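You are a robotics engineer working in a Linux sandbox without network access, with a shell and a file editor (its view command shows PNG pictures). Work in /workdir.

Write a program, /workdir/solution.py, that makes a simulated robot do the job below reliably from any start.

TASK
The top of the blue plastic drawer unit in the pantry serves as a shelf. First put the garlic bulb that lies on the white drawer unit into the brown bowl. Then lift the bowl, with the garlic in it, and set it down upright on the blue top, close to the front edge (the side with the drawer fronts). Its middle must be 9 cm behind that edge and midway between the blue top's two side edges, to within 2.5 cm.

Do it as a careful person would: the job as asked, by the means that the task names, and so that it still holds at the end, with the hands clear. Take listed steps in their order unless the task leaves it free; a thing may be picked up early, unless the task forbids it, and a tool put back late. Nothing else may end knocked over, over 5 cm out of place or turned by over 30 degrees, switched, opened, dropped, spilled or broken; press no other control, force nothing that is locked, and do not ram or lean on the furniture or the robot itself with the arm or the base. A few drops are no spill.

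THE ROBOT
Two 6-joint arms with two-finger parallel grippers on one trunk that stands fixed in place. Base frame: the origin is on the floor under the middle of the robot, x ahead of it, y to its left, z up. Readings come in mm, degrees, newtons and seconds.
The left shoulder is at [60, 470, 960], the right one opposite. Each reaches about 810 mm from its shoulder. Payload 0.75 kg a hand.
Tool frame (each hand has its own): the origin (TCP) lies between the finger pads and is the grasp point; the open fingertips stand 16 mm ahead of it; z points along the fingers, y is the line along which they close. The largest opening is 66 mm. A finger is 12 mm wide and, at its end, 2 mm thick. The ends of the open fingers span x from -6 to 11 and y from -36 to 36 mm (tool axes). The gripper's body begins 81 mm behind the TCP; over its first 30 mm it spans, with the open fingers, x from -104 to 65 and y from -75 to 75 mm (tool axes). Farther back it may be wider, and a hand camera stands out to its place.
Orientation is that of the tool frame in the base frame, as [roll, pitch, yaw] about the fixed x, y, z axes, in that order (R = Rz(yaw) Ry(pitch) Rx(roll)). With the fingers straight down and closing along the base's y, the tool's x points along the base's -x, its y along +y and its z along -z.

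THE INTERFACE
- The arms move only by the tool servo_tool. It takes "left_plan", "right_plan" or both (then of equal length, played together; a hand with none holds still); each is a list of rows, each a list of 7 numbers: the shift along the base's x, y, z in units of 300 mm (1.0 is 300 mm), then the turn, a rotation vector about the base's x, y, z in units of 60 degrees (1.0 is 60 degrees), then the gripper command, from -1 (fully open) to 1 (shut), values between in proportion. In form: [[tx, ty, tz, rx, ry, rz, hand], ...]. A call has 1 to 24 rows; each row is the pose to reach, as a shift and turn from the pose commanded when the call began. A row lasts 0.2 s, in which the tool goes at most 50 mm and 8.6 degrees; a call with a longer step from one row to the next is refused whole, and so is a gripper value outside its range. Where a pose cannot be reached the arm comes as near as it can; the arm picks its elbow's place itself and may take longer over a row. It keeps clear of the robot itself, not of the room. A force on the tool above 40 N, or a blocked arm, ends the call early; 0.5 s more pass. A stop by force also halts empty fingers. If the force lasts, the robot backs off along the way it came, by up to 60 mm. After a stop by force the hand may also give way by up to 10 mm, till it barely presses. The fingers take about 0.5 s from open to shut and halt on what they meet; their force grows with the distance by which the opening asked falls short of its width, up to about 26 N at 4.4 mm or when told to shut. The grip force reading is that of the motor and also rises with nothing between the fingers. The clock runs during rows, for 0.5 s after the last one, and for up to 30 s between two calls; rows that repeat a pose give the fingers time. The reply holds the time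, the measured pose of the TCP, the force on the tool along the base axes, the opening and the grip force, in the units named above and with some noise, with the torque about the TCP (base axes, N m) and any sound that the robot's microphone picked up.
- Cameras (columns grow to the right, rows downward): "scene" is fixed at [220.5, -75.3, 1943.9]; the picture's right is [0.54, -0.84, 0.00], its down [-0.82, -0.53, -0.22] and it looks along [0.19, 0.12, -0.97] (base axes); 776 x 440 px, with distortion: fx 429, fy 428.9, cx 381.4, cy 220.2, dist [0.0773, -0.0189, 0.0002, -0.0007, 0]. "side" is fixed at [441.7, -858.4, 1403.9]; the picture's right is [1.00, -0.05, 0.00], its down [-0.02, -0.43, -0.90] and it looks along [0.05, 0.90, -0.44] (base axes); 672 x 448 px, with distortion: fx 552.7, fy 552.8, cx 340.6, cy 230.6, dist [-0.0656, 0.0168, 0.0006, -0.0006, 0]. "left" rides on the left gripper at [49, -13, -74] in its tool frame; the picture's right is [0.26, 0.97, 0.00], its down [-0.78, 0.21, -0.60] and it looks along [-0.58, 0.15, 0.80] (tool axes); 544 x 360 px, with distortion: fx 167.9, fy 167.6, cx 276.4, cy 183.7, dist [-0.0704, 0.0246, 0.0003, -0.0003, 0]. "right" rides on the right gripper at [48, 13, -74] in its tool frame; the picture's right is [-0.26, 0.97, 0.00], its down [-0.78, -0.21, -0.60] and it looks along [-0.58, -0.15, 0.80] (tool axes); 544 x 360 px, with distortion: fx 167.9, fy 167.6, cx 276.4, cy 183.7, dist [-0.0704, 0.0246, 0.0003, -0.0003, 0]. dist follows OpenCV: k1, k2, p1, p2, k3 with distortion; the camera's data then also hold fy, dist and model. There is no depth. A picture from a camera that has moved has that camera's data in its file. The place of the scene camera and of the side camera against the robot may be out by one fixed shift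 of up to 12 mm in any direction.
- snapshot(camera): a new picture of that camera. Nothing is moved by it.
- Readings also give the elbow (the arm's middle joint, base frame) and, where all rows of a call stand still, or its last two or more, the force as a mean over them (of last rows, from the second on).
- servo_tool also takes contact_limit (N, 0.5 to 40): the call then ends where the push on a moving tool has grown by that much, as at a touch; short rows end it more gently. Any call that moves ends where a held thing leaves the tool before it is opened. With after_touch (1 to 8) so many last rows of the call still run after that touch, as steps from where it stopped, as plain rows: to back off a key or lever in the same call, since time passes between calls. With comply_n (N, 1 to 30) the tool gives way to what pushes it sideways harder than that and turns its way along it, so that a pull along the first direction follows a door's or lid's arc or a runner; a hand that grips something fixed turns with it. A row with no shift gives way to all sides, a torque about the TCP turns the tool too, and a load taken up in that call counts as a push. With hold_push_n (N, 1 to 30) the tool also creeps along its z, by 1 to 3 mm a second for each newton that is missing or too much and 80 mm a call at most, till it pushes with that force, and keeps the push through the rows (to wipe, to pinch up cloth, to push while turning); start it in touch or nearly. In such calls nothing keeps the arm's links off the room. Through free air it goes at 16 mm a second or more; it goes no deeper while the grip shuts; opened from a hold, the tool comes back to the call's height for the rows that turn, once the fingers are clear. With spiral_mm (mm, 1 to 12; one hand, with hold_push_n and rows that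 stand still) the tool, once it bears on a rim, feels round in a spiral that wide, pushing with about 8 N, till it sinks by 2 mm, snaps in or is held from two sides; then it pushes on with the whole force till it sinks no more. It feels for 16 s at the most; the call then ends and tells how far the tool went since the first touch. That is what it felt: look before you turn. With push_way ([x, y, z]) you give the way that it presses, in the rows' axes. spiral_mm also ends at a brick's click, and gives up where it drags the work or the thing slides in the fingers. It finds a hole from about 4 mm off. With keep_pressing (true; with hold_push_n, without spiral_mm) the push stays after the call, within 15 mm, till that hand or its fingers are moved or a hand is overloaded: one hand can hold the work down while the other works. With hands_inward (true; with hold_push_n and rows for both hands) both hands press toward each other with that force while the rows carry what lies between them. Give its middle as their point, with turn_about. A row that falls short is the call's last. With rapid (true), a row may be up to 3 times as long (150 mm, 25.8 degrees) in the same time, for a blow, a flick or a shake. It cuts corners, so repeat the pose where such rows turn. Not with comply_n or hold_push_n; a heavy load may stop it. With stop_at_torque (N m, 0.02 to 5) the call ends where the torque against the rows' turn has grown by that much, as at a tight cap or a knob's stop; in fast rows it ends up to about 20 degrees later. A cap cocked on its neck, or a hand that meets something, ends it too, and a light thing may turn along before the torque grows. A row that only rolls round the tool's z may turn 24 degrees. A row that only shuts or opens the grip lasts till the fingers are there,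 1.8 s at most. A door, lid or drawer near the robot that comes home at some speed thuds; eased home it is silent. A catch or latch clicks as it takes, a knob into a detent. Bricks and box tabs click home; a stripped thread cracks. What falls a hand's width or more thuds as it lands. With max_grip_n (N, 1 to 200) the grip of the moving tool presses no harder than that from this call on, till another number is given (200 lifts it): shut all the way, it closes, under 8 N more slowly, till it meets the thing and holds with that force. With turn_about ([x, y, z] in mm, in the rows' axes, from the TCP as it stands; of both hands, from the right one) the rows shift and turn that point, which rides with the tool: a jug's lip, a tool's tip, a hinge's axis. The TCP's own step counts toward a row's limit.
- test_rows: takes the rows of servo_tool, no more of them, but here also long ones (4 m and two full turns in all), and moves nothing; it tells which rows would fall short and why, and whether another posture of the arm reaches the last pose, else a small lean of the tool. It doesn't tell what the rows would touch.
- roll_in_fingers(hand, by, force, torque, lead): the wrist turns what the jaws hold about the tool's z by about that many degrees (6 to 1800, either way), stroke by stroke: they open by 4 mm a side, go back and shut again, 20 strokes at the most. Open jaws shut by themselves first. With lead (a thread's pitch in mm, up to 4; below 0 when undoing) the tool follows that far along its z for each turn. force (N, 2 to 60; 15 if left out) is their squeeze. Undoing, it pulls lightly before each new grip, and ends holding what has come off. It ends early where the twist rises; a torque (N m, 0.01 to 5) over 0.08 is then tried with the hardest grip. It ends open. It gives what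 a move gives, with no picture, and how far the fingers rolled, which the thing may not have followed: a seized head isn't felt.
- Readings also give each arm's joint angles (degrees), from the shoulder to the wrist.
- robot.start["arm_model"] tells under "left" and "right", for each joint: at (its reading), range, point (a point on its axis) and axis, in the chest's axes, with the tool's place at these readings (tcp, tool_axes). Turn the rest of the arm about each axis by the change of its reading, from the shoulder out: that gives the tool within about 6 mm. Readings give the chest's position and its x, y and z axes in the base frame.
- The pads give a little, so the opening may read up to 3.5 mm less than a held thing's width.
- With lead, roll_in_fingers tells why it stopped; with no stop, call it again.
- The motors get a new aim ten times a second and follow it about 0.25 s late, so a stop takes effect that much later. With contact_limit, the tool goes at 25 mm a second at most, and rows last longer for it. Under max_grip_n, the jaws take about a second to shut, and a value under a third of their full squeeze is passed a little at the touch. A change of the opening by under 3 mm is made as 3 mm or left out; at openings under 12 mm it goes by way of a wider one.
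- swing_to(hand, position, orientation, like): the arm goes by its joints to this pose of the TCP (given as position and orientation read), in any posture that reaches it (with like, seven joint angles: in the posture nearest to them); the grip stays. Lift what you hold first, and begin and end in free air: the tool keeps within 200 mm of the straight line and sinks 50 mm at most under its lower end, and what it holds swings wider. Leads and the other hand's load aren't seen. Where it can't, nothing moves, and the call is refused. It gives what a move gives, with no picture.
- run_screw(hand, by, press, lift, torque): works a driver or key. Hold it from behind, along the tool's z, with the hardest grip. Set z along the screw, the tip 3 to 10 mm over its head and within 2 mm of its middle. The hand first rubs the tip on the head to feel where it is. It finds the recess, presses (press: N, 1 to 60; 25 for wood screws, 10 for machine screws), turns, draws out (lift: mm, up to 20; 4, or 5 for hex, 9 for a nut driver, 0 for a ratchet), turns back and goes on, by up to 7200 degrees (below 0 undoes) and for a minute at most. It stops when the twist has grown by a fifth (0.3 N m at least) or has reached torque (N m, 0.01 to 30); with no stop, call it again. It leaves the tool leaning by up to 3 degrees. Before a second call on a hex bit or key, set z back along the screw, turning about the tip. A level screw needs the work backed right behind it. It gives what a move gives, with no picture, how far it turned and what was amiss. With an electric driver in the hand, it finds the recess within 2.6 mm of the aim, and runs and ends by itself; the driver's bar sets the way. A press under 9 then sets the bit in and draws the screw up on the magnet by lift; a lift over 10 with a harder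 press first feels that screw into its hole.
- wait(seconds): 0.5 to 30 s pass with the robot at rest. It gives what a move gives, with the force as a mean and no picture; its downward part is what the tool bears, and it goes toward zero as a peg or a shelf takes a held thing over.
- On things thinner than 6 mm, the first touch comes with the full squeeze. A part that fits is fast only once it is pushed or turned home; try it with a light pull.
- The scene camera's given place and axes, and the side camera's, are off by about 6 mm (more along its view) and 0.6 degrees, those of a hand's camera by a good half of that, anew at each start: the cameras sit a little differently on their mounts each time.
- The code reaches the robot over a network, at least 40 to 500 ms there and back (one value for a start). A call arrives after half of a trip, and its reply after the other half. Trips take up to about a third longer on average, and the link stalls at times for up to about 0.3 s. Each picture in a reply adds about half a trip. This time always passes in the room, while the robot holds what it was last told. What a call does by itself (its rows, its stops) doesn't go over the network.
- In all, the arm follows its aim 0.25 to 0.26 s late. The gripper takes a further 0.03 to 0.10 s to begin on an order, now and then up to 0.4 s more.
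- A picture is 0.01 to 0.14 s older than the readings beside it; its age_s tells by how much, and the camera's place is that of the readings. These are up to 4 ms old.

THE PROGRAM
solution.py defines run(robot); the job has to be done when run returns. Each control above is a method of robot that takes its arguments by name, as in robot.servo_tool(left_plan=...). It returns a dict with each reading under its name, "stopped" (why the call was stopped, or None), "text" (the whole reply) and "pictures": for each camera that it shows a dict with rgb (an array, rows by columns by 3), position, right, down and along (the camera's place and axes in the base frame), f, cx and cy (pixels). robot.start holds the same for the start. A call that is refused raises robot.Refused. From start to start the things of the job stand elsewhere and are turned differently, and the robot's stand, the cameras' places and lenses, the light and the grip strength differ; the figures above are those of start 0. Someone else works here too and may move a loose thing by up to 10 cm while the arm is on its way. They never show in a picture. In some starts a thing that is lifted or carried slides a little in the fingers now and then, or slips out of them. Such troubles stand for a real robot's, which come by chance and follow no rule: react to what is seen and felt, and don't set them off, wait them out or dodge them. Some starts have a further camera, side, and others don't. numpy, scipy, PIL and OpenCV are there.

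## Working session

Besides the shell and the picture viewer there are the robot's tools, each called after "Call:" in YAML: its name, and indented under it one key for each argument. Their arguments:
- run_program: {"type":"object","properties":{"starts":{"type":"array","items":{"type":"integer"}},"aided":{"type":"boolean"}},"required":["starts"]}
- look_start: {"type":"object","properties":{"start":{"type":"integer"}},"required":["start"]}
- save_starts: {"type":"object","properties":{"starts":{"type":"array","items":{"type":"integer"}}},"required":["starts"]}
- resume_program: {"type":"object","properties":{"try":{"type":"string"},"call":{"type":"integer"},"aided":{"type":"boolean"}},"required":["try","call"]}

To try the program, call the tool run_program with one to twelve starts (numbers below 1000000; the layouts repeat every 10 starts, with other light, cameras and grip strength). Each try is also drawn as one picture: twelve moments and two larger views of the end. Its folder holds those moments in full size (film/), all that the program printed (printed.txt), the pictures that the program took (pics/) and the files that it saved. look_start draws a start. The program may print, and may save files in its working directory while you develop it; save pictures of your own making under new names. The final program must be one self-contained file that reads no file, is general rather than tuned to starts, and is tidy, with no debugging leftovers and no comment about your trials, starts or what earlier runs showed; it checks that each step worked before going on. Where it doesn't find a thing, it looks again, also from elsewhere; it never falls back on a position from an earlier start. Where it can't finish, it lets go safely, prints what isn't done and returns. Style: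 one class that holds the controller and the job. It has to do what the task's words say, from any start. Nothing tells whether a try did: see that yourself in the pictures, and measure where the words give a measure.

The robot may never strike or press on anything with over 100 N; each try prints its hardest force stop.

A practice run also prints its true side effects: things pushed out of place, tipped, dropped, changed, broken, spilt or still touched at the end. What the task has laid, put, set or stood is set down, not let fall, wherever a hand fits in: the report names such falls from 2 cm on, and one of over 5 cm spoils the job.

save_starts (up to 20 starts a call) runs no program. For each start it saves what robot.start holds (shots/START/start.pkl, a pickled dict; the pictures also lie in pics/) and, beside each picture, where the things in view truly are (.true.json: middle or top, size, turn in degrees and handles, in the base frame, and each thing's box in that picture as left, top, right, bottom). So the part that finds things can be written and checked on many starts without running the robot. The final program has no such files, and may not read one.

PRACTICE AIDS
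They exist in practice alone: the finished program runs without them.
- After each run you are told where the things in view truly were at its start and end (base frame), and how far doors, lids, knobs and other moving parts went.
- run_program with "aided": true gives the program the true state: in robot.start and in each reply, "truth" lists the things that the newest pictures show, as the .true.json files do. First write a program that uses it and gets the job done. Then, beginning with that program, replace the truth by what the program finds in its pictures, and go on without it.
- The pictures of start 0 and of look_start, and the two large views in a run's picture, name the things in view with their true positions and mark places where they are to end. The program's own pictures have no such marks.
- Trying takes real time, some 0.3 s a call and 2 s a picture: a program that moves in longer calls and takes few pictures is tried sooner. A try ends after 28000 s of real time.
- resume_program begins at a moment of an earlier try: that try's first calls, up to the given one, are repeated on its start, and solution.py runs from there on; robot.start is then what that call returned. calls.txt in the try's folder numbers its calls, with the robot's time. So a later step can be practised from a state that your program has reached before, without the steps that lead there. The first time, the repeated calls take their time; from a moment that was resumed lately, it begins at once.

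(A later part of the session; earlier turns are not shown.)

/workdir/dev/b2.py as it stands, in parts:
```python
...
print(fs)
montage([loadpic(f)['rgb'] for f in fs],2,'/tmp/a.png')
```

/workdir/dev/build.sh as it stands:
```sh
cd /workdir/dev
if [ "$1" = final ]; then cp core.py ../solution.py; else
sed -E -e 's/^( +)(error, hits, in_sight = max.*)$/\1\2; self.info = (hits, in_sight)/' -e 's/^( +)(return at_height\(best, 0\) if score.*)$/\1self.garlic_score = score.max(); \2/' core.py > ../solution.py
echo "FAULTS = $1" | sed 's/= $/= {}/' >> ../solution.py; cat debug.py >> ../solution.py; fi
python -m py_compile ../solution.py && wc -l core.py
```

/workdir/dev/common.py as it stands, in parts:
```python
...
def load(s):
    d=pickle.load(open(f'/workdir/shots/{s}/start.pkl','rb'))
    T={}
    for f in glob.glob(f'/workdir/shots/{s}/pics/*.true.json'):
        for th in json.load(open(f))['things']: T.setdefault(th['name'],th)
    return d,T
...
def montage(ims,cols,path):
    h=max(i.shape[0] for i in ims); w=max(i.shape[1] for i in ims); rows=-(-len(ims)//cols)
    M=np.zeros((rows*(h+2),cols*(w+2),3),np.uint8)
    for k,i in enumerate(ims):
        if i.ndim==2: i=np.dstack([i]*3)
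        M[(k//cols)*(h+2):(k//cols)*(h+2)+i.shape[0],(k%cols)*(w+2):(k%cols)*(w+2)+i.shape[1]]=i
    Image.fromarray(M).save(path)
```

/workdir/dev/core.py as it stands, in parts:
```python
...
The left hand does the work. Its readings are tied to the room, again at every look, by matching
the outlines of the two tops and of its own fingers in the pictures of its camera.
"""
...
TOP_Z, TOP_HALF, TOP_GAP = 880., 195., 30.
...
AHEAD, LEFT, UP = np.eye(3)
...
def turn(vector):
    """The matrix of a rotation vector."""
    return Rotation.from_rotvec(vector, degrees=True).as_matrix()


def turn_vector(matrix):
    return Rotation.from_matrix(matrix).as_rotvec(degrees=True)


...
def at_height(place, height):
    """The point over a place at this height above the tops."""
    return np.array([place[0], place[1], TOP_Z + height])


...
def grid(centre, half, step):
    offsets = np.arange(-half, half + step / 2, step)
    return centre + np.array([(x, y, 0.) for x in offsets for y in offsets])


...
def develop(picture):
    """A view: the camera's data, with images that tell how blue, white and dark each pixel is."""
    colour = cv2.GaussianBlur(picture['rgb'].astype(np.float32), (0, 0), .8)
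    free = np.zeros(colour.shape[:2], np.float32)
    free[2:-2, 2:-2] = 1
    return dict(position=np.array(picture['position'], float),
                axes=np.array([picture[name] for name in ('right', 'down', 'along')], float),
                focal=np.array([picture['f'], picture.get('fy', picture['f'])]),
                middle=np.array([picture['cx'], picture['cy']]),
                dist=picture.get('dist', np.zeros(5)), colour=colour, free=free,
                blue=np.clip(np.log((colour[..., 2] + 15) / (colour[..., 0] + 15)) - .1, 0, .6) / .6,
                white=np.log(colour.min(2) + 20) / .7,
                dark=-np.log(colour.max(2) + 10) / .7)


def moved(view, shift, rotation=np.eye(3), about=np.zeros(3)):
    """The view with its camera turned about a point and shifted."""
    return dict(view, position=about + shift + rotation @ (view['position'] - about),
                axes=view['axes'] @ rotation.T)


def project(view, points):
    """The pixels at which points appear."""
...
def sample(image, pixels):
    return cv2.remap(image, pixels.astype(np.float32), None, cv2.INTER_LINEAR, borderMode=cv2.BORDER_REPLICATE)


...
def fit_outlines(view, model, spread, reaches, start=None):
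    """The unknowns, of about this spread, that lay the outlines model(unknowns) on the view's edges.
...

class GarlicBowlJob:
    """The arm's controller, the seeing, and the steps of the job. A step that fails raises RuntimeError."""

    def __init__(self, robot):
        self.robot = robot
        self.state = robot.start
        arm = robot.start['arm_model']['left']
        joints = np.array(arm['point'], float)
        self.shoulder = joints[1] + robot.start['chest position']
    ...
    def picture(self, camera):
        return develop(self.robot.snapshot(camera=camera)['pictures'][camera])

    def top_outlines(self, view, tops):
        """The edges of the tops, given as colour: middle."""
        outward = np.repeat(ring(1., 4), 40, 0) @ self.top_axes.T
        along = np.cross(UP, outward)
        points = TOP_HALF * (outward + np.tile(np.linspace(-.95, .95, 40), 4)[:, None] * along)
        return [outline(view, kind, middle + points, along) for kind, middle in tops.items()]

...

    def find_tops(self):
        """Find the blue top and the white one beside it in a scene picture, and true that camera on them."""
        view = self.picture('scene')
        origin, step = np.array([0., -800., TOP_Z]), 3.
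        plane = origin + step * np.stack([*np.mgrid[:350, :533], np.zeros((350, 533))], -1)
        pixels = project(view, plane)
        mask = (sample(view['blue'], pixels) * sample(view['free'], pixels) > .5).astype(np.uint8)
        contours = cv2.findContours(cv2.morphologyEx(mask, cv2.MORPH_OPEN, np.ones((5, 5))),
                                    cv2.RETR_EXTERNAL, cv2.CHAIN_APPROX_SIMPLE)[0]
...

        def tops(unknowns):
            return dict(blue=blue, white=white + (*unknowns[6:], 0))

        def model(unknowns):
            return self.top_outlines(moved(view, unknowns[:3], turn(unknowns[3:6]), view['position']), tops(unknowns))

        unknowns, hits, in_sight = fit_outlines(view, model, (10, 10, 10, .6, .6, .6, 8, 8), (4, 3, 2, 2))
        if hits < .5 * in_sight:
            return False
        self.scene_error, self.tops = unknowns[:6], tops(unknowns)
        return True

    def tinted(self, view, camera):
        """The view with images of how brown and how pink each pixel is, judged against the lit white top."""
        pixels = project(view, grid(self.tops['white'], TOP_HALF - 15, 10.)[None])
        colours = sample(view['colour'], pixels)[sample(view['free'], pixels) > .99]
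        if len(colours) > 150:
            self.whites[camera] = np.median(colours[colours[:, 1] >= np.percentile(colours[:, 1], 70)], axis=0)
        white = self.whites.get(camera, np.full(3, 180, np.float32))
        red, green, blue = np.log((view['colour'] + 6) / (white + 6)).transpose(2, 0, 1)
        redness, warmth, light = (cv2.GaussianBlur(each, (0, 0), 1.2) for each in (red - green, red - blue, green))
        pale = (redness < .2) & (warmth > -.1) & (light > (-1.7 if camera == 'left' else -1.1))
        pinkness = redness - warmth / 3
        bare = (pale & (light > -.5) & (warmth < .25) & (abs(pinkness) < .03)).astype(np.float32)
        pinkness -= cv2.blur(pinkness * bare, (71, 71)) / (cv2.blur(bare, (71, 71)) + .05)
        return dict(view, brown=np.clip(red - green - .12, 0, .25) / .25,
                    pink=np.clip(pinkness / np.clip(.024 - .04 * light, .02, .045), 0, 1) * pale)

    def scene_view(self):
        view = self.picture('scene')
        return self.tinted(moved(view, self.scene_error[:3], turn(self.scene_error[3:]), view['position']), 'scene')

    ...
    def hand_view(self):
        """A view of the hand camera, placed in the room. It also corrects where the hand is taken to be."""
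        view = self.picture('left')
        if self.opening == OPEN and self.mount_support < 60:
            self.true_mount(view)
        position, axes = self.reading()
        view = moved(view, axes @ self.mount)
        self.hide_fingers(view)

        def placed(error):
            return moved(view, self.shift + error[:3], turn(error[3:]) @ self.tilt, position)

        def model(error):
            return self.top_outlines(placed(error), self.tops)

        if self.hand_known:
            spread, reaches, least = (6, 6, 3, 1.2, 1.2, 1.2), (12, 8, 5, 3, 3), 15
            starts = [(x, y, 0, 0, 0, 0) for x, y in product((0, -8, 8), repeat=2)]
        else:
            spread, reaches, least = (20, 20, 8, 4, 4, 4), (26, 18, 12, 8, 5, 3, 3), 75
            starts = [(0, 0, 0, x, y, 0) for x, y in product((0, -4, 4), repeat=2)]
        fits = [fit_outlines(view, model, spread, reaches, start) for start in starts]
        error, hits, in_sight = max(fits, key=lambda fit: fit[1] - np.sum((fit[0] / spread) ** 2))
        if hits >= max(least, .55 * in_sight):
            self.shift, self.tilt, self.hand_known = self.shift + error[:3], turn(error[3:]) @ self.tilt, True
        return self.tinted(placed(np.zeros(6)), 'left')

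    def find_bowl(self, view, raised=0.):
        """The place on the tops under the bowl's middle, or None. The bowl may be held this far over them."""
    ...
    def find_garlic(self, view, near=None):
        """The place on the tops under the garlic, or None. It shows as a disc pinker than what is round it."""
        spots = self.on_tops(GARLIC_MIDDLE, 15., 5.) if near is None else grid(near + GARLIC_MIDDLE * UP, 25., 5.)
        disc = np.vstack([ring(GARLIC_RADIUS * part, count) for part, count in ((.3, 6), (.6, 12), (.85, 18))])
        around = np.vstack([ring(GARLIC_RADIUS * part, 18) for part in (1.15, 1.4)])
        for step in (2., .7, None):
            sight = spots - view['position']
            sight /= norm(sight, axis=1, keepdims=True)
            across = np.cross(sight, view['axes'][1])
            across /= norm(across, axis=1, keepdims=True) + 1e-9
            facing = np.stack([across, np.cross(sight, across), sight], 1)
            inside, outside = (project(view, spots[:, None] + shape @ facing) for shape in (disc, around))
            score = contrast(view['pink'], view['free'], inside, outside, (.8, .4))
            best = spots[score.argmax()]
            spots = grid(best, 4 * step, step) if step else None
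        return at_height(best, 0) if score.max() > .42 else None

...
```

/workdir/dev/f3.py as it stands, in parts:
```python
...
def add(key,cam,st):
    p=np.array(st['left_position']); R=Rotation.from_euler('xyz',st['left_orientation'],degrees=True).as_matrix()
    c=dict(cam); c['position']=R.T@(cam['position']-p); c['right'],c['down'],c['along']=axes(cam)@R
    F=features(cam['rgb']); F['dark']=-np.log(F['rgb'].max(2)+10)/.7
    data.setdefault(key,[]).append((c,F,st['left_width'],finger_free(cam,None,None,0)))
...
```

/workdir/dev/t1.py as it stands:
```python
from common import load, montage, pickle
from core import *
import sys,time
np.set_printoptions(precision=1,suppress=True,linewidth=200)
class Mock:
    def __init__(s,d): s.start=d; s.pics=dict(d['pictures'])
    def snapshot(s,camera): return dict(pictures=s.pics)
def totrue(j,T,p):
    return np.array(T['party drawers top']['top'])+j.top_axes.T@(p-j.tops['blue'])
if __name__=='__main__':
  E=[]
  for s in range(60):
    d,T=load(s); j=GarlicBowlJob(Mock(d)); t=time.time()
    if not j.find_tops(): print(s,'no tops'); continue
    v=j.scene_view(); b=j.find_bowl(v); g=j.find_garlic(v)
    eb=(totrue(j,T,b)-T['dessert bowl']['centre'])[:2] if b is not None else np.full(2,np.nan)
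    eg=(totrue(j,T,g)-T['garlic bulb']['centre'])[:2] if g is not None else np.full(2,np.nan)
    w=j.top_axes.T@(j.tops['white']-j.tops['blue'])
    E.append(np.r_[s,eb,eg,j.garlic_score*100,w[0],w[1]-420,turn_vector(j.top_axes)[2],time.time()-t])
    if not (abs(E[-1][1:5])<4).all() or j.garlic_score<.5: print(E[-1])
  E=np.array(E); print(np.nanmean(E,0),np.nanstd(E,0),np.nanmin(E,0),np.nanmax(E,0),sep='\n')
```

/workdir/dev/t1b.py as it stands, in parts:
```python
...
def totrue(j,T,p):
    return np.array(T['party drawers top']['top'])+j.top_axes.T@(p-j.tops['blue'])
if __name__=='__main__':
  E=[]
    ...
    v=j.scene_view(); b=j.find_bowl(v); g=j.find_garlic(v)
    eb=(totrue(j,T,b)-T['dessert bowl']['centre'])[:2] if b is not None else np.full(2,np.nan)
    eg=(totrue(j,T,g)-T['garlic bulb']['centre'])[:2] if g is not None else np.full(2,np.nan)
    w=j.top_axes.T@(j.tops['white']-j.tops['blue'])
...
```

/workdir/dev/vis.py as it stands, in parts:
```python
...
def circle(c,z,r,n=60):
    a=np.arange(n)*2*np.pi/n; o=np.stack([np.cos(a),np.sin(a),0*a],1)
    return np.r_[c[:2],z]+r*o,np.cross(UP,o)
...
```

```bash
cd /workdir/dev; cp core.py core_v3.py; python - <<'E'
s=open('core.py').read()
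a=s.index("    def find_tops(self):"); b=s.index("    def tinted(self")
new='''    def fit_tops(self, view, blue):
        """With the blue top at this place: how well the tops fit a view, their places, and the camera's error."""
        beside = [blue + side * (2 * TOP_HALF + TOP_GAP) * self.top_axes[:, 1] for side in (-1, 1)]
        white = max(beside, key=lambda spot: sample(view['white'], project(view, grid(spot, 150, 30)[None])).mean())

        def tops(unknowns):
            return dict(blue=blue, white=white + (*unknowns[6:], 0))

        def model(unknowns):
            return self.top_outlines(moved(view, unknowns[:3], turn(unknowns[3:6]), view['position']), tops(unknowns))

        spread = (10, 10, 10, .6, .6, .6, 8, 8)
        unknowns, hits, in_sight = fit_outlines(view, model, spread, (4, 3, 2, 2))
        return (hits - np.sum((unknowns / spread) ** 2)) / max(in_sight, 200), tops(unknowns), unknowns[:6]

    def find_tops(self):
        """Find the blue top and the white one beside it in a scene picture, and true that camera on them.

        The blue patch may take in a wall of the unit or be partly hidden, so the top is tried in each of its corners.
        """
        view = self.picture('scene')
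        plane = (0., -800., TOP_Z) + 3. * np.stack([*np.mgrid[:350, :533], np.zeros((350, 533))], -1)
        pixels = project(view, plane)
        mask = (sample(view['blue'], pixels) * sample(view['free'], pixels) > .5).astype(np.uint8)
        contours = cv2.findContours(cv2.morphologyEx(mask, cv2.MORPH_OPEN, np.ones((5, 5))),
                                    cv2.RETR_EXTERNAL, cv2.CHAIN_APPROX_SIMPLE)[0]
        if not contours:
            return False
        patch = max(contours, key=cv2.contourArea)[:, 0]
        self.top_axes = turn(-((cv2.minAreaRect(patch)[2] + 45) % 90 - 45) * UP)
        back, left, _ = (plane[patch[:, 1], patch[:, 0]] @ self.top_axes).T
        middles = product(*((each.min() + TOP_HALF, each.max() - TOP_HALF) for each in (back, left)), [TOP_Z])
        fits = [self.fit_tops(view, self.top_axes @ middle) for middle in middles]
        quality, self.tops, self.scene_error = max(fits, key=lambda fit: fit[0])
        return quality > .5

'''
open('core.py','w').write(s[:a]+new+s[b:])
E
sh build.sh; nproc
cat > t8.py <<'E'
from common import load, montage, pickle
import sys,time,os,importlib.util
import numpy as np
from multiprocessing import Pool
def mod(path):
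    src=open(path).read()
    src=src.replace("        return at_height(best, 0) if score.max()","        self.garlic_score = score.max(); return at_height(best, 0) if score.max()").replace("        return quality > .5","        self.q=quality; self.qs=[f[0] for f in fits]; return quality > .5").replace("        if hits < .5 * in_sight:","        self.q=hits/in_sight\n        if hits < .5 * in_sight:")
    ns={}; exec(src,ns); return ns
M=mod(sys.argv[1])
np.set_printoptions(precision=1,suppress=True,linewidth=200)
class Mock:
    def __init__(s,d): s.start=d; s.pics=dict(d['pictures'])
    def snapshot(s,camera): return dict(pictures=s.pics)
def totrue(j,T,p):
    return np.array(T['party drawers top']['top'])+j.top_axes.T@(p-j.tops['blue'])
def one(s):
    d,T=load(s); j=M['GarlicBowlJob'](Mock(d)); t=time.time()
    if not j.find_tops(): print(s,'no tops',getattr(j,'q',None),getattr(j,'qs',None),d['pictures']['scene']['position']); return np.r_[s,[np.nan]*14]
    t=time.time()-t
    v=j.scene_view(); b=j.find_bowl(v); g=j.find_garlic(v)
    eb=(totrue(j,T,b)-T['dessert bowl']['centre'])[:2] if b is not None else np.full(2,np.nan)
    eg=(totrue(j,T,g)-T['garlic bulb']['centre'])[:2] if g is not None and 'garlic bulb' in T else np.full(2,np.nan)
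    w=j.top_axes.T@(j.tops['white']-j.tops['blue'])
    return np.r_[s,eb,eg,j.garlic_score*100,w[0],w[1]-420,M['turn_vector'](j.top_axes)[2],j.q*100,(j.tops['blue']-T['party drawers top']['top'])[:2],d['pictures']['scene']['position'][:2],t]
if __name__=='__main__':
    S=sorted(int(x) for x in os.listdir('/workdir/shots'))
    with Pool(int(os.cpu_count())) as p: E=np.array(p.map(one,S))
    np.save('/tmp/E_%s.npy'%os.path.basename(sys.argv[1])[:-3],E)
    print('s ebx eby egx egy gscore wx wy rot q bluex bluey camx camy t')
    for e in E:
        if (abs(e[[1,2,3,4,6,7]])>4.5).any() or e[9]<60: print(e)
    print('bowl missing',np.isnan(E[:,1]).sum(),'garlic missing',np.isnan(E[:,3]).sum(),len(E))
    print(np.nanmean(E,0),np.nanstd(E,0),np.nanmin(E,0),np.nanmax(E,0),sep='\n')
E
export OMP_NUM_THREADS=1 OPENBLAS_NUM_THREADS=1; time python t8.py core_v3.py; time python t8.py core.py
```

```text
740 core.py
2
5191 no tops None None [ 729.8 -167.7 1868. ]
27181 no tops None None [ 565.2 -476.4 2178.1]
s ebx eby egx egy gscore wx wy rot q bluex bluey camx camy t
[  2.    0.8   0.5   2.    4.7  69.8   0.1   1.    0.   89.8   7.5  -9.5 507.2  37.3   0.1]
[  17.     1.3    0.9    4.7   -1.7   76.8    0.1    0.3    0.    91.2   -3.    -9.5  483.6 -146.7    0.1]
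[ 24.   -3.6   1.2  -1.7   3.7  69.8  -4.7   0.9   0.   80.3   3.  -12.5 133.5 -15.5   0.1]
[  32.     0.5    1.6    2.8    6.7   60.7    0.1    0.9    0.    95.     1.5   -3.5  532.4 -148.     0.1]
[  47.     0.6    1.4    4.6    0.7   71.7   -0.2    1.     0.    90.3   12.    -0.5  523.6 -351.9    0.1]
[ 48.   -1.6  -5.4  -0.3  -2.3  74.9  -1.9  -4.3   0.   84.5   1.5  18.5 195.8 209.    0.1]
[ 55.    2.1   1.8   5.7  -1.3  72.8   0.6   1.   -0.5  86.6 -19.3  -9.4 124.  -50.6   0.1]
[  56.     0.2    2.    -0.3    4.7   61.5   -0.5    0.9   -0.6   94.4    1.1   -0.6  663.2 -318.6    0.1]
[  57.     0.8    2.1    7.2    4.7   62.2   -0.2    1.1    0.    92.5  -12.    -5.   365.6 -322.4    0.1]
[  59.     1.6    2.3    5.8   -0.7   67.6    0.3    1.5    0.    97.8   -2.   -14.   680.3 -183.3    0.1]
[ 65.    2.   -0.6   4.8  -3.   64.9   0.2   0.1   0.   87.2 -13.5  20.  -57.7 -90.4   0.1]
[ 66.    0.6   1.5   0.2   4.7  71.1   0.3   1.2   0.   98.4  -8.  -14.5 567.1  -2.2   0.1]
[ 67.    0.9   1.6   5.1   2.   64.8  -0.4   1.1  -0.6  91.9 -16.5  -3.7 415.4 -83.7   0.1]
[  70.     0.8    5.9    0.1    3.3   72.6    0.2    4.7    0.    93.1   -7.5  -17.   484.1 -396.1    0.1]
[  71.    -3.7    0.5   -4.6   -3.    73.9   -5.2    0.6    0.    82.5    2.5   -0.5  216.3 -138.8    0.1]
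[  74.    -0.     1.2    1.6    5.    65.8   -0.7    1.     0.    87.5  -15.    10.   332.  -259.5    0.1]
[ 76.    0.7   1.7  -2.6   5.   72.2   0.3   0.7   0.   90.6  -8.    2.  582.   68.2   0.1]
[ 82.    0.2   1.    2.8   6.   60.7   0.1   0.6   0.   92.8  12.   -6.5 507.  -45.6   0.1]
[  87.     0.6    1.3    6.     2.    66.5   -0.     1.     0.    86.9    1.5   -6.5  425.1 -235.7    0.1]
[5009.     0.8    0.9    4.9   -1.    74.7    0.5    1.5    0.    81.6    1.    28.   316.8   34.3    0.1]
[5013.    -2.8    0.9   -4.8    1.7   87.9   -4.3    0.9    0.    78.8   -7.5   10.   215.5   56.4    0.1]
[5017.     0.1    0.9    5.1   -1.3   66.3   -0.5    0.4    1.1   62.5    8.     2.4  211.6 -188.6    0.1]
[5019.     0.6   -0.1    5.    -3.    71.7   -0.1   -0.2   -0.7   78.1    2.5   -9.   234.5 -111.8    0.1]
[5027.     0.9    1.5    4.7   -0.    71.7   -0.     0.8    0.    90.6   -6.     2.5  429.7  -83.3    0.1]
[5046.     0.4    1.9   -0.8    5.    72.8   -0.1    1.3    0.   100.   -15.5  -13.   611.  -107.5    0.1]
[5052.     0.8    1.6    2.7    4.6   59.9   -0.     0.9    0.    93.8    1.5    4.   467.8 -212.8    0.1]
[5054.    -5.7    1.4   -2.1    5.    62.4   -6.9    1.    -0.5   87.2  -13.8    1.6  330.5    9.5    0.1]
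[5057.     0.8    1.4    4.7   -2.3   73.    -0.1    0.3    0.    87.5   -1.5  -12.5  529.7   -9.2    0.1]
[5073.    -4.    -1.    -5.8    0.3   78.1   -5.1   -0.7    0.    81.9  -13.5    1.   224.8  -29.4    0.1]
[5075.     0.3    6.3    1.8    3.7   66.2   -0.5    5.2    0.    88.1  -10.5    5.   386.9 -344.3    0.1]
[5076.     0.    -0.1    0.6    5.    58.3   -0.2   -0.5    0.    96.9   -3.5    2.   550.1  157.2    0.1]
[5077.     0.4    1.1    4.6   -0.6   66.6   -0.2    0.8    0.    84.1    4.5    8.5  317.  -138.2    0.1]
[5082.     0.2    1.4    2.5    4.7   69.2   -0.5    0.5    0.    80.3   -4.5   -0.5  142.9  -93.5    0.1]
[5097.     0.4    0.9    5.    -0.7   66.4   -0.6    0.3    0.    72.1   -6.    -8.   273.4 -312.4    0.1]
[5112.    -4.8    0.7   -2.3    3.    65.    -5.2    0.4    0.    76.9    0.    16.   240.7   30.6    0.1]
[5114.     0.4    0.8    4.1    8.    58.5   -0.3    0.3    0.    93.1    3.     4.   562.4 -108.2    0.1]
[5117.     1.     1.4    5.2   -0.7   68.2   -0.2    1.     0.    96.9   -9.     4.   401.2  -70.8    0.1]
[5119.     1.1    1.4    5.6   -0.    68.7   -0.3    0.6    0.    92.8  -12.5  -15.5  567.9 -240.4    0.1]
[5123.    -3.1    1.2   -6.3    1.7   75.8   -4.7    0.6    0.    80.    -1.5   -5.   224.4  -37.     0.1]
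[5124.     0.5    1.2    3.     5.    68.6    0.     1.4   -0.7   94.7   -4.9    5.9  430.7  -76.     0.1]
[5127.     0.8    1.5    4.7   -0.    70.3    0.1    0.8    0.    96.6    7.5   -3.5  559.8  -86.4    0.1]
[5132.     3.1   -0.5    5.2    3.    63.4    0.9   -0.9    0.    80.    -1.5   20.5  -73.4   49.6    0.1]
[5134.    -2.9    1.6   -1.2    4.3   67.5   -5.     1.2    0.    80.9  -12.   -11.    34.3 -160.7    0.1]
[5137.     0.8    1.     6.7    0.4   68.9    0.     0.6    0.    93.1    7.5   10.   494.8  -99.5    0.1]
[5138.    -6.     1.3   -5.     3.3   69.2   -6.8    1.1    0.    81.2  -12.    -1.   308.2 -110.9    0.1]
[5142.     0.1    1.4    1.9    5.4   64.5   -0.1    1.1    0.   100.     1.5    5.5  332.7 -201.     0.1]
[5144.     1.     1.5    2.1    5.    73.1    0.2    1.4    0.    96.    -7.5   -0.5  509.5  -45.5    0.1]
[5147.     0.7    1.5    5.1    0.7   64.7   -0.4    0.9    0.    66.2  -12.    -6.5  229.6 -207.1    0.1]
[5157.    -4.1    1.1    5.    -2.3   56.    -4.8    0.9    0.    77.8   -4.5   10.   198.1  -51.     0.1]
[5164.     1.1    2.     2.2    5.    71.3   -0.1    0.9    0.    95.6  -22.5    7.   595.6  -70.3    0.1]
[5166.     0.7    1.4   -0.     5.    60.6   -0.1    1.     0.   100.     2.5   14.   657.7 -147.5    0.1]
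[5177.     0.5    1.3    4.7   -1.    74.4    0.1    0.9    0.    90.3   -6.    -9.5  598.9  -31.7    0.1]
[5182.     2.6   -0.5    5.2    1.    66.2    2.4   -0.7    0.5   89.1    2.2   -0.8  679.4 -129.2    0.1]
[5184.    -0.2    1.9    1.8    5.    67.4   -0.4    1.     0.    93.3    3.   -18.5  547.6  266.4    0.1]
[5192.     0.7    1.7    2.7    5.3   61.6   -0.     1.3    0.    93.8   12.    -3.5  404.8 -387.6    0.1]
[5196.     0.8    1.2    6.6   10.4   54.1    0.3    1.2    0.5   99.4   14.7   -8.7  575.1   -4.2    0.1]
[14144.     -3.1     0.8     0.6     5.     65.9    -4.1     0.5     0.     77.5    27.     -9.5   -74.4    -6.2     0.1]
bowl missing 2 garlic missing 2 300
[3519.3    0.4    1.     1.3    1.    71.9   -0.3    0.7   -0.    91.9   -1.3    0.1  435.2  -83.     0.1]
[2811.4    1.1    1.     2.2    2.6    6.1    1.2    0.8    0.3    7.1    9.1    9.1  173.3  147.8    0. ]
[   0.    -6.    -5.4   -6.3   -4.3   53.3   -6.9   -4.3   -1.4   62.5  -25.5  -23.5  -74.4 -397.4    0.1]
[27181.      3.1     6.3     7.2    10.4    87.9     2.4     5.2     1.1   101.     32.5    29.    719.    393.5     0.1]
s ebx eby egx egy gscore wx wy rot q bluex bluey camx camy t
[  2.    0.7   0.4   2.    4.7  69.8   0.    1.    0.   89.6   9.   -8.  507.2  37.3   0.1]
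[  17.     1.3    0.9    4.7   -1.7   76.8    0.1    0.3    0.    91.1   -3.    -8.   483.6 -146.7    0.1]
[ 24.   -3.5   1.2  -1.6   3.7  69.8  -4.6   0.9   0.   80.2   0.  -14.  133.5 -15.5   0.1]
[  32.     0.5    1.6    2.8    6.7   60.7    0.1    0.9    0.    94.9    0.    -5.   532.4 -148.     0.1]
[  47.     0.6    1.4    4.6    0.7   71.8   -0.2    1.1    0.    90.    12.     4.   523.6 -351.9    0.1]
[ 48.   -1.9  -5.2  -0.4  -1.6  74.8  -2.1  -4.3   0.   84.1   3.   11.  195.8 209.    0.1]
[ 55.    2.1   1.8   5.7  -1.3  72.9   0.6   1.   -0.5  86.3 -19.6  -8.5 124.  -50.6   0.1]
[  56.     0.2    2.    -0.3    4.7   61.5   -0.5    1.    -0.6   93.9    0.4    9.   663.2 -318.6    0.1]
[  57.     0.8    2.1    7.2    4.7   62.2   -0.2    1.1    0.    92.4  -12.    -5.   365.6 -322.4    0.1]
[ 58.   -5.6   2.4  -4.3   4.   72.9  -5.8   2.2   0.   83.7   0.  -28.  215.6 251.2   0.1]
[  59.     1.6    2.3    5.8   -0.7   67.5    0.3    1.5    0.    97.4    1.   -17.   680.3 -183.3    0.1]
[ 66.    0.6   1.5   0.2   4.7  71.1   0.3   1.2   0.   98.   -8.  -13.  567.1  -2.2   0.1]
[ 67.    0.8   1.6   5.1   2.   64.9  -0.4   1.1  -0.6  91.2 -14.   -6.5 415.4 -83.7   0.1]
[  71.    -3.5    0.5   -4.5   -3.    73.9   -5.     0.6    0.    81.8    1.    -2.   216.3 -138.8    0.1]
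[  74.    -0.     1.2    1.6    5.    65.8   -0.7    1.     0.    87.2  -15.    10.   332.  -259.5    0.1]
[ 76.    0.8   1.8  -2.6   5.   72.2   0.3   0.7   0.   89.6 -11.   -1.  582.   68.2   0.1]
[ 82.    0.1   1.    2.8   6.   60.8   0.1   0.6   0.   92.9  15.   -8.  507.  -45.6   0.1]
[  87.     0.6    1.4    6.     2.    66.5   -0.     1.     0.    86.8    0.    -5.   425.1 -235.7    0.1]
[  97.     0.2    4.7    3.8    5.7   69.9   -0.4    4.1    0.    94.1   -3.    -8.   336.7 -397.4    0.1]
[5013.    -2.8    0.8   -4.9    1.7   88.    -4.3    0.8    0.    78.4   -6.    10.   215.5   56.4    0.1]
[5019.     0.5   -0.2    4.9   -3.    71.7   -0.2   -0.3   -0.7   78.5    3.1  -10.   234.5 -111.8    0.1]
[5027.     0.9    1.4    4.7   -0.    71.7   -0.     0.8    0.    90.4   -6.     4.   429.7  -83.3    0.1]
[5046.     0.4    1.9   -0.8    5.    72.8   -0.2    1.3    0.    99.5  -17.   -10.   611.  -107.5    0.1]
[5052.     0.8    1.6    2.7    4.6   59.9   -0.     0.9    0.    93.5    0.     4.   467.8 -212.8    0.1]
[5054.     0.6    1.3    4.     5.7   62.4   -0.5    1.    -0.5   91.5  -16.3    3.6  330.5    9.5    0.1]
[5057.     0.8    1.4    4.7   -2.3   73.    -0.1    0.3    0.    87.4   -3.   -14.   529.7   -9.2    0.1]
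[5061.    -5.4   -0.1   -6.6   -3.    70.3   -6.5   -0.8    0.    85.6    1.    -5.   211.1   75.6    0.1]
[5073.    -4.1   -1.    -5.9    0.3   78.    -5.1   -0.7    0.    81.4  -12.     1.   224.8  -29.4    0.1]
[5076.    -0.    -0.1    1.2    4.7   58.3   -0.2   -0.5    0.    97.8   -2.     2.   550.1  157.2    0.1]
[5077.     0.5    1.2    4.6   -0.6   66.5   -0.2    0.8    0.    84.3    3.     7.   317.  -138.2    0.1]
[5082.     0.2    1.4    2.4    4.7   69.2   -0.5    0.5    0.    80.2   -6.    -2.   142.9  -93.5    0.1]
[5086.    -0.6   -6.9   -1.9   -5.    75.9   -2.4   -1.4    0.    92.8    4.    20.   331.6  204.3    0.1]
[5097.     0.4    0.9    5.    -0.7   66.4   -0.6    0.3    0.    72.    -6.    -8.   273.4 -312.4    0.1]
[5112.    -4.6    0.7   -2.2    3.    65.    -5.1    0.4    0.    75.8   -3.    19.   240.7   30.6    0.1]
[5114.     0.4    0.8    4.1    8.    58.5   -0.3    0.3    0.    92.8    3.     4.   562.4 -108.2    0.1]
[5117.     0.9    1.4    5.2   -0.7   68.1   -0.2    0.9    0.    96.3   -6.     1.   401.2  -70.8    0.1]
[5119.     1.1    1.3    5.6   -0.    68.7   -0.2    0.6    0.    92.1  -11.   -11.   567.9 -240.4    0.1]
[5123.    -3.1    1.2   -6.3    1.7   75.8   -4.7    0.6    0.    79.4    0.    -2.   224.4  -37.     0.1]
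[5124.     0.5    1.2    3.     5.    68.7    0.     1.4   -0.7   94.7   -5.2    5.3  430.7  -76.     0.1]
[5127.     0.8    1.5    4.7   -0.    70.2    0.1    0.8    0.    96.4    6.    -5.   559.8  -86.4    0.1]
[5137.     0.7    1.     6.7    0.4   68.9    0.     0.6    0.    92.7    9.     7.   494.8  -99.5    0.1]
[5142.     0.1    1.5    1.9    4.7   64.4   -0.1    1.1    0.    99.8    0.     4.   332.7 -201.     0.1]
[5150.    -3.2   -0.2   -3.9   -2.3   68.6   -4.9    0.1   -0.5   78.7    7.7    3.5   61.1   44.1    0.1]
[5157.    -4.     1.     5.    -2.3   56.    -4.8    0.9    0.    77.5   -6.    13.   198.1  -51.     0.1]
[5164.     1.1    2.     2.2    5.    71.3   -0.1    1.     0.    95.5  -21.     7.   595.6  -70.3    0.1]
[5166.     0.7    1.4   -0.     5.    60.6   -0.1    1.     0.    99.5    1.    14.   657.7 -147.5    0.1]
[5167.    -0.4   -0.3    4.6   -2.3   72.2   -0.1   -0.7    0.    93.4   -6.    -2.   509.1  228.4    0.1]
[5177.     0.5    1.3    4.7   -1.    74.4    0.1    0.9    0.    90.1   -6.    -8.   598.9  -31.7    0.1]
[5182.     2.6   -0.4    5.2    1.    66.2    2.4   -0.7    0.5   90.7   -2.9   -3.   679.4 -129.2    0.1]
[5184.    -0.2    1.8    1.8    5.    67.3   -0.4    1.     0.    93.1    3.   -17.   547.6  266.4    0.1]
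[5192.     0.6    1.7    2.7    5.3   61.5   -0.     1.4    0.    93.    12.    10.   404.8 -387.6    0.1]
[5196.     0.8    1.2    6.6    9.    54.1    0.3    1.2    0.5   97.7   12.6   -5.8  575.1   -4.2    0.1]
[14144.     -2.3     1.1     0.9     5.     65.9    -3.7     0.7     0.     76.7     9.    -11.    -74.4    -6.2     0.1]
bowl missing 0 garlic missing 0 300
[3519.3    0.4    1.     1.3    1.    72.    -0.4    0.7   -0.    91.8   -1.4    0.2  436.6  -84.6    0.1]
[2811.4    1.1    1.     2.2    2.6    6.1    1.1    0.7    0.3    6.7    8.9    8.8  173.7  149.1    0. ]
[   0.    -5.6   -6.9   -6.6   -5.    53.3   -6.5   -4.3   -1.4   67.4  -27.   -28.   -74.4 -476.4    0.1]
[27181.      2.6     4.7     7.2     9.     88.      2.4     4.1     1.1   100.7    32.2    29.    729.8   393.5     0.1]
real	0m27.360s
user	0m46.138s
sys	0m6.112s

real	0m33.230s
user	0m57.351s
sys	0m7.219s
```

```bash
cd /workdir/dev; cat t2.py; cat > t9.py <<'E'
from common import load, montage, pickle
import sys,time,os
import numpy as np
from multiprocessing import Pool
src=open('core.py').read()
src=src.replace("        return at_height(best, 0) if score.max()","        self.garlic_score = score.max(); return at_height(best, 0) if score.max()").replace("        if hits >= max(least,","        self.info=(hits,in_sight)\n        if hits >= max(least,")
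M={}; exec(src,M)
np.set_printoptions(precision=1,suppress=True,linewidth=200)
class Mock:
    def __init__(s,d): s.start=d; s.pics=dict(d['pictures'])
    def snapshot(s,camera): return dict(pictures=s.pics)
def totrue(j,T,p):
    return np.array(T['party drawers top']['top'])+j.top_axes.T@(p-j.tops['blue'])
def one(s):
    d,T=load(s); j=M['GarlicBowlJob'](Mock(d))
    j.find_tops(); j.scene_view()
    v=j.hand_view(); b=j.find_bowl(v)
    if b is not None: M['hide'](v, b + np.vstack([M['ring'](40, 24), M['ring'](66, 24) + 53 * M['UP']]))
    g=j.find_garlic(v)
    eb=(totrue(j,T,b)-T['dessert bowl']['centre'])[:2] if b is not None else np.full(2,np.nan)
    eg=(totrue(j,T,g)-T['garlic bulb']['centre'])[:2] if g is not None else np.full(2,np.nan)
    return np.r_[s,j.hand_known,j.info,j.mount_support,eb,eg,j.garlic_score*100,d['left_position']]
if __name__=='__main__':
    S=sorted(int(x) for x in os.listdir('/workdir/shots'))
    with Pool(2) as p: E=np.array(p.map(one,S))
    np.save('/tmp/H.npy',E)
    print('s known hits insight mount ebx eby egx egy gscore pos')
    for e in E:
        if not e[1] or (abs(e[5:9])>12).any() or e[4]<41 : print(e)
    print('unknown',(E[:,1]==0).sum(),'bowl missing',np.isnan(E[:,5]).sum(),'garlic missing',np.isnan(E[:,7]).sum(),len(E))
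    K=E[E[:,1]==1]
    print(np.nanmean(K,0),np.nanstd(K,0),np.nanmin(K,0),np.nanmax(K,0),sep='\n')
E
export OMP_NUM_THREADS=1 OPENBLAS_NUM_THREADS=1; time python t9.py
```

```text
from t1 import *
ims=[]
for s in map(int,sys.argv[1:]):
    d,T=load(s); j=GarlicBowlJob(Mock(d)); j.find_tops(); v=j.scene_view(); print(s,j.scene_error)
    c=(j.tops['blue']+j.tops['white'])/2
    P=c+np.stack([*np.mgrid[240:-240:-1.,450:-450:-1.],np.zeros((480,900))],-1)
    im=(255*(sample(v['colour'],project(v,P))/255)**.7).astype(np.uint8)
    for m in j.tops.values():
        for p in np.vstack([grid(np.zeros(3),195,13)]):
            if abs(p).max()>194:
                q=m+j.top_axes@p-c; cv2.circle(im,(int(450-q[1]),int(240-q[0])),1,(255,255,0),-1)
    g=j.find_garlic(v); q=g-c; cv2.circle(im,(int(450-q[1]),int(240-q[0])),30,(255,0,0),1)
    ims.append(im)
montage(ims,2,'/tmp/m_a.png')
s known hits insight mount ebx eby egx egy gscore pos
[   0.     0.    66.    63.    49.    -9.8    4.9    nan    nan   26.1  403.9  437.9 1084.9]
[  35.     1.   133.   134.     0.     1.9    1.4    0.6   -1.3   72.   299.2  402.2 1150.6]
[  73.     1.   114.   114.     0.    -0.1    0.6    nan    nan   17.1  317.3  273.4 1085. ]
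[  83.     1.   112.   120.     0.     0.7    0.8   -1.9    1.    83.   305.4  180.2 1084.4]
[  84.     1.   126.   143.    48.     0.9    1.1    3.3   17.3   49.3  287.9  303.7 1170.8]
[  96.     0.     9.    13.    55.     nan    nan    nan    nan    0.   174.1  713.3 1140.2]
[5005.     1.   134.   131.     0.     0.     3.7    3.7    5.3   64.8  321.2  413.  1118.8]
[5009.     0.    70.   120.    58.    -8.8  -42.6    nan    nan   20.8  404.5  328.9 1085.3]
[5020.     1.   100.   112.    45.     0.1    2.    -7.3   13.3   53.7  318.7  343.7 1085.8]
[5028.     1.   128.   143.     0.     1.     1.9    nan    nan   26.5  289.7  302.3 1185.3]
[5043.     0.    74.    78.    55.     2.2   -4.3    nan    nan   18.8  408.5  351.  1084.8]
[5056.     0.     0.     0.    60.     nan    nan    nan    nan    0.   174.2  713.2 1144. ]
[5078.     1.   121.   115.     0.     0.1    2.2    nan    nan   15.8  376.5  399.  1120.4]
[5079.     1.    87.   132.    61.     1.2  -34.3    2.7  -36.7   66.5  301.2  187.  1112.3]
[5100.     1.   117.   120.     0.     0.5    2.     1.1   -1.7   74.1  328.1  260.3 1106.4]
[5113.     1.   119.   134.     0.    -0.2    0.3    nan    nan   27.1  316.3  275.1 1126.5]
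[5116.     1.   130.   130.    57.     0.8   -1.     2.1   17.    47.4  381.4  414.4 1121.4]
[5130.     0.    58.    58.    52.     8.5   -1.3    nan    nan   19.3  426.9  416.1 1085.1]
[5155.     1.   139.   139.    56.    -0.8    0.4    0.3   15.7   43.2  359.9  423.  1153.2]
[5172.     1.   138.   142.    51.     0.8    0.3    1.9   14.7   59.2  279.4  311.7 1173.9]
unknown 6 bowl missing 3 garlic missing 111 300
[3521.9    1.   117.8  124.4   56.8    0.3    0.8    0.3    1.4   50.7  324.3  289.  1119.3]
[2819.8    0.    13.7   15.1   10.7    1.7    2.4    2.3    4.8   23.3   35.5   65.    32.7]
[   1.     1.    76.    78.     0.    -6.8  -34.3   -7.3  -36.7   12.5  258.7  176.1 1084.2]
[27181.      1.    163.    176.     64.      4.4     4.5     6.4    17.3    83.    419.7   445.6  1199.4]
real	1m9.203s
user	2m7.570s
sys	0m7.367s
```

```bash
cd /workdir/dev; cat > t10.py <<'E'
from common import load, montage, pickle
import sys,time,os,cv2
import numpy as np
src=open('core.py').read()
src=src.replace("        if hits >= max(least,","        self.info=(hits,in_sight); self.fits=fits; self.model=model; self.parts=model(error)\n        if hits >= max(least,")
M={}; exec(src,M)
np.set_printoptions(precision=1,suppress=True,linewidth=200)
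class Mock:
    def __init__(s,d): s.start=d; s.pics=dict(d['pictures'])
    def snapshot(s,camera): return dict(pictures=s.pics)
ims=[]
for s in map(int,sys.argv[1:]):
    d,T=load(s); j=M['GarlicBowlJob'](Mock(d))
    j.find_tops(); j.scene_view(); v=j.hand_view()
    print(s,j.mount, j.tops['blue']-T['party drawers top']['top'])
    for f in j.fits: print('  ',*f)
    im=cv2.resize(d['pictures']['left']['rgb'],None,fx=1.4,fy=1.4)
    for k,p,n in j.parts:
        for q in p:
            if abs(q).max()<2000: cv2.circle(im,tuple(int(x) for x in q*1.4),2,(255,255,0) if k=='blue' else (255,0,0),-1)
    ims.append(im)
montage(ims,2,'/tmp/a.png')
E
python t10.py 5079 5009
```

```text
5079 [-3.   0.6  1.7] [ 4. 25.  0.]
   [10.9 -2.  -0.8  3.1  0.4  2.4] 86 135
   [10.7 -1.4 -0.7  3.   0.4  2.3] 86 135
   [10.6 -1.4 -0.7  3.   0.4  2.3] 86 134
   [10.9 -2.  -0.8  3.1  0.4  2.4] 87 132
   [10.6 -1.4 -0.7  3.   0.4  2.3] 86 135
   [10.9 -2.  -0.8  3.1  0.4  2.4] 87 132
   [10.9 -2.  -0.8  3.1  0.4  2.4] 86 136
   [10.9 -2.  -0.8  3.1  0.4  2.4] 86 135
   [10.9 -1.9 -0.8  3.1  0.4  2.4] 86 135
5009 [3.6 1.6 1. ] [ 4. 28.  0.]
   [ 3.7  7.  -3.   2.2  1.1  2.2] 69 120
   [ 3.7  7.  -2.9  2.2  1.1  2.2] 69 120
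   [ 3.7  7.  -2.9  2.2  1.1  2.2] 69 120
   [  5.3 -22.4  -0.3   1.9   1.5   2.2] 69 117
   [  1.3 -20.9  -4.5  -2.4   0.5   2.2] 54 117
   [  0.8 -19.9  -5.2  -2.4   0.4   2.2] 51 117
   [ 2.9  9.7 -4.3  2.2  0.9  2.2] 70 120
   [ 3.   9.9 -4.1  2.2  0.9  2.2] 70 120
   [ 2.9  9.8 -4.3  2.2  0.9  2.2] 70 120
```

View /tmp/a.png

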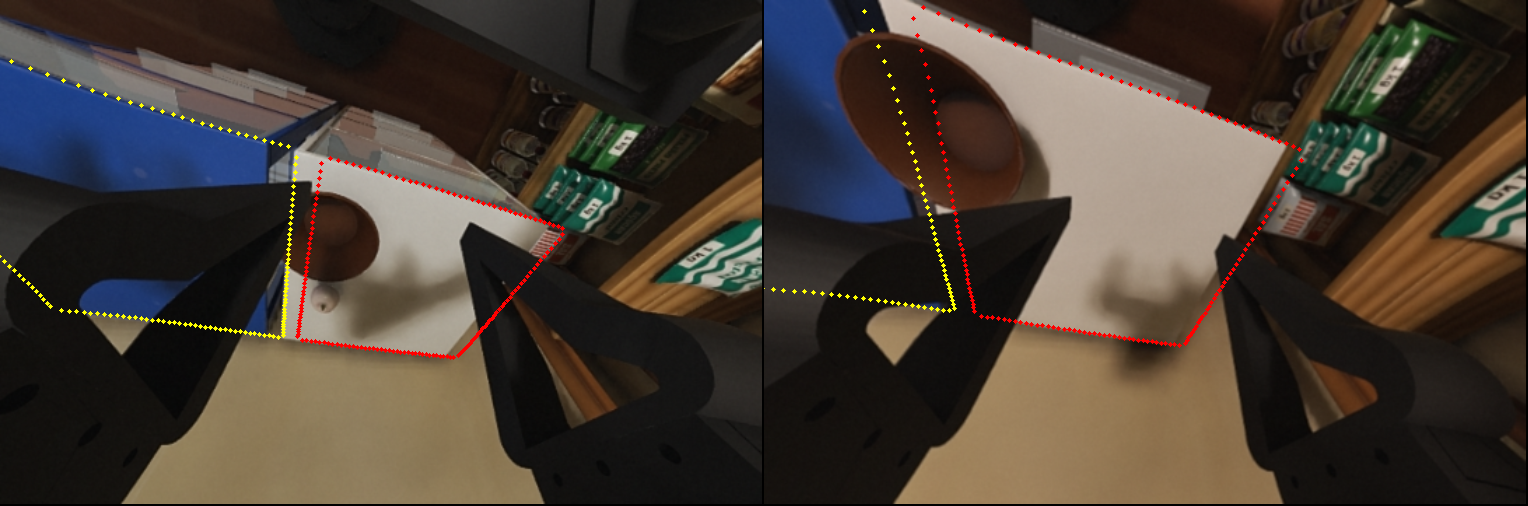

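```bash
cd /workdir/dev; cat debug.py; ls ../runs/*/log.pkl | wc -l; head -20 ../runs/019_start14144/calls.txt; ls ../runs/019_start14144/pics | head -20; cat ../runs/019_start14144/pics/005_left.json | head -60 | tr -d '\n '
```

```text
import pickle as _pk, sys as _sys, traceback as _tb
class _Spy:
    def __init__(s, r): s.r = r; s.start = r.start; s.Refused = r.Refused; s.log = []; s.T = {}; s.job = None; s.upd(r.start); s.txt = []; s.count = {}; s.faults = {}
    def upd(s, r):
        for t in r.get('truth', []): s.T[t['name']] = t
    def where(s):
        f = _sys._getframe(2); out = []
        while f:
            if f.f_code.co_name in ('survey','locate','pick_garlic','put_garlic_in_bowl','pick_bowl','move_bowl','let_go','lower'): out.append(f'{f.f_code.co_name}:{f.f_lineno}')
            f = f.f_back
        return out[0] if out else '?'
    def servo_tool(s, **k):
        j = s.job
        if j.load and 'left_plan' in k:
            s.count[j.load] = s.count.get(j.load, 0) + 1
            if s.faults.get('drop_' + j.load) == s.count[j.load]:
                n = len(k['left_plan']) // 2
                k['left_plan'] = k['left_plan'][:n] + [r[:6] + [-1 if j.load == 'garlic' else .2] for r in k['left_plan'][n:n+2]]
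                s.txt.append('INJECT drop ' + j.load)
                s.r.servo_tool(**k)
                k = dict(left_plan=[[0, 0, 0, 0, 0, 0, -1 if j.load == 'garlic' else .2]] * 2)
                r = dict(s.r.servo_tool(**k)); s.upd(r); r['left_width'] = 0. if j.load == 'bowl' else 27.; r['stopped'] = 'left the tool'
                return r
        r = s.r.servo_tool(**k); s.upd(r)
        s.log.append(dict(tag=s.where(), cam=None, args=k, state={a: b for a, b in r.items() if a.startswith('left') or a in ('clock', 'stopped', 'text')}, T=dict(s.T)))
        return r
    def snapshot(s, camera):
        r = s.r.snapshot(camera=camera); s.upd(r); j = s.job
        s.log.append(dict(tag=s.where(), cam=camera, pic=r['pictures'][camera], state={a: b for a, b in j.state.items() if a.startswith('left') or a == 'clock'}, T=dict(s.T), opening=j.opening, load=j.load))
        return r
    def __getattr__(s, n): return getattr(s.r, n)
def run(robot):
    np.set_printoptions(precision=1, suppress=True, linewidth=200)
    spy = _Spy(robot); j = spy.job = GarlicBowlJob(spy)
    if FAULTS:
        G = [t for t in robot.start.get('truth', []) if t['name'] == 'garlic bulb']
        spy.faults = FAULTS.get(int(round(G[0]['centre'][0])), FAULTS.get('*', {})) if G else FAULTS.get('*', {})
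        spy.txt.append(f'FAULTS {spy.faults}')
        _fg = j.find_garlic; _n = dict(scene=0, near=0)
        def fg(view, near=None):
            r = _fg(view, near)
            if view['colour'].shape[1] > 700:
                _n['scene'] += 1
                if _n['scene'] <= spy.faults.get('blind', 0): return None
            elif near is not None:
                _n['near'] += 1
                if _n['near'] == 2 and 'off_garlic' in spy.faults: return r + np.array(spy.faults['off_garlic'])
            elif spy.faults.get('blind_hand', 0) > 0:
                spy.faults['blind_hand'] -= 1; spy.txt.append(f'   (hand saw {r} {j.garlic_score:.2f})'); return None
            return r
        j.find_garlic = fg
        if 'nudge' in spy.faults:
            _ns = j.next_step
            def ns(tol):
                if 'nudge' in spy.faults:
                    j.locate(); j.move_bowl(j.garlic + np.array(spy.faults.pop('nudge')))
                return _ns(tol)
            j.next_step = ns
    def wrap(name, fmt):
        f = getattr(j, name)
        def g(*a, **k):
            w = spy.where(); n = len(spy.log)
            try: r = f(*a, **k)
            except Exception as e: spy.txt.append(f'{w} {name} RAISED {e}'); raise
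            spy.txt.append(f"{j.state['clock']:6.1f} {w:24} {name:11} {fmt(r, a, k, len(spy.log) - n)}"); return r
        setattr(j, name, g)
    def tr(): return ' '.join(f"{k[0]}{np.array(spy.T[k]['centre'])}/{spy.T[k]['tilt']}" for k in ('garlic bulb', 'dessert bowl') if k in spy.T)
    wrap('move', lambda r, a, k, n: f"n{n} to{a[0]} err{j.pose()[0]-a[0]} {norm(turn_vector(j.pose()[1]@a[1].T)):.1f}deg w{j.state['left_width']} {tr()}")
    wrap('glide', lambda r, a, k, n: f"err{j.reading()[0]-a[0]} F{j.state['left_force']}")
    wrap('set_jaws', lambda r, a, k, n: f"{a} w{j.state['left_width']} f{j.state['left_grasp_force']} {tr()}")
    wrap('lower', lambda r, a, k, n: f"n{n} h{j.pose()[0][2]-TOP_Z-j.rest_height:.1f} {tr()}")
    wrap('hand_view', lambda r, a, k, n: f"sh{j.shift} t{turn_vector(j.tilt)} {j.info} m{j.mount}/{j.mount_support}")
    wrap('find_bowl', lambda r, a, k, n: f"{a[0]['colour'].shape[1]} {r}")
    wrap('find_garlic', lambda r, a, k, n: f"{a[0]['colour'].shape[1]} {r} {j.garlic_score:.2f}")
    wrap('find_tops', lambda r, a, k, n: f"{r} {j.tops} {j.scene_error}")
    try: j.run()
    finally:
        _pk.dump(dict(log=spy.log, start={k: v for k, v in robot.start.items()}), open('log.pkl', 'wb')); open('trace.txt', 'w').write('\n'.join(spy.txt) + '\n')
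66
1 3.2 s servo_tool
2 5.1 s servo_tool
3 5.2 s snapshot
4 6.6 s servo_tool
5 6.7 s snapshot
6 8.2 s servo_tool
7 8.3 s snapshot
8 12.3 s servo_tool
9 12.4 s snapshot
10 12.7 s snapshot
11 14.7 s servo_tool
12 14.8 s snapshot
13 15.1 s snapshot
14 17.5 s servo_tool
15 19.9 s servo_tool
16 22.1 s servo_tool
17 23.4 s servo_tool
18 25.6 s servo_tool
19 27.8 s servo_tool
20 28.0 s snapshot
000_left.json
000_left.png
000_right.json
000_right.png
000_scene.json
000_scene.png
000_side.json
000_side.png
004_scene.json
004_scene.png
006_left.json
006_left.png
008_scene.json
008_scene.png
010_left.json
010_left.png
011_scene.json
011_scene.png
013_left.json
013_left.pngcat: ../runs/019_start14144/pics/005_left.json: No such file or directory
```

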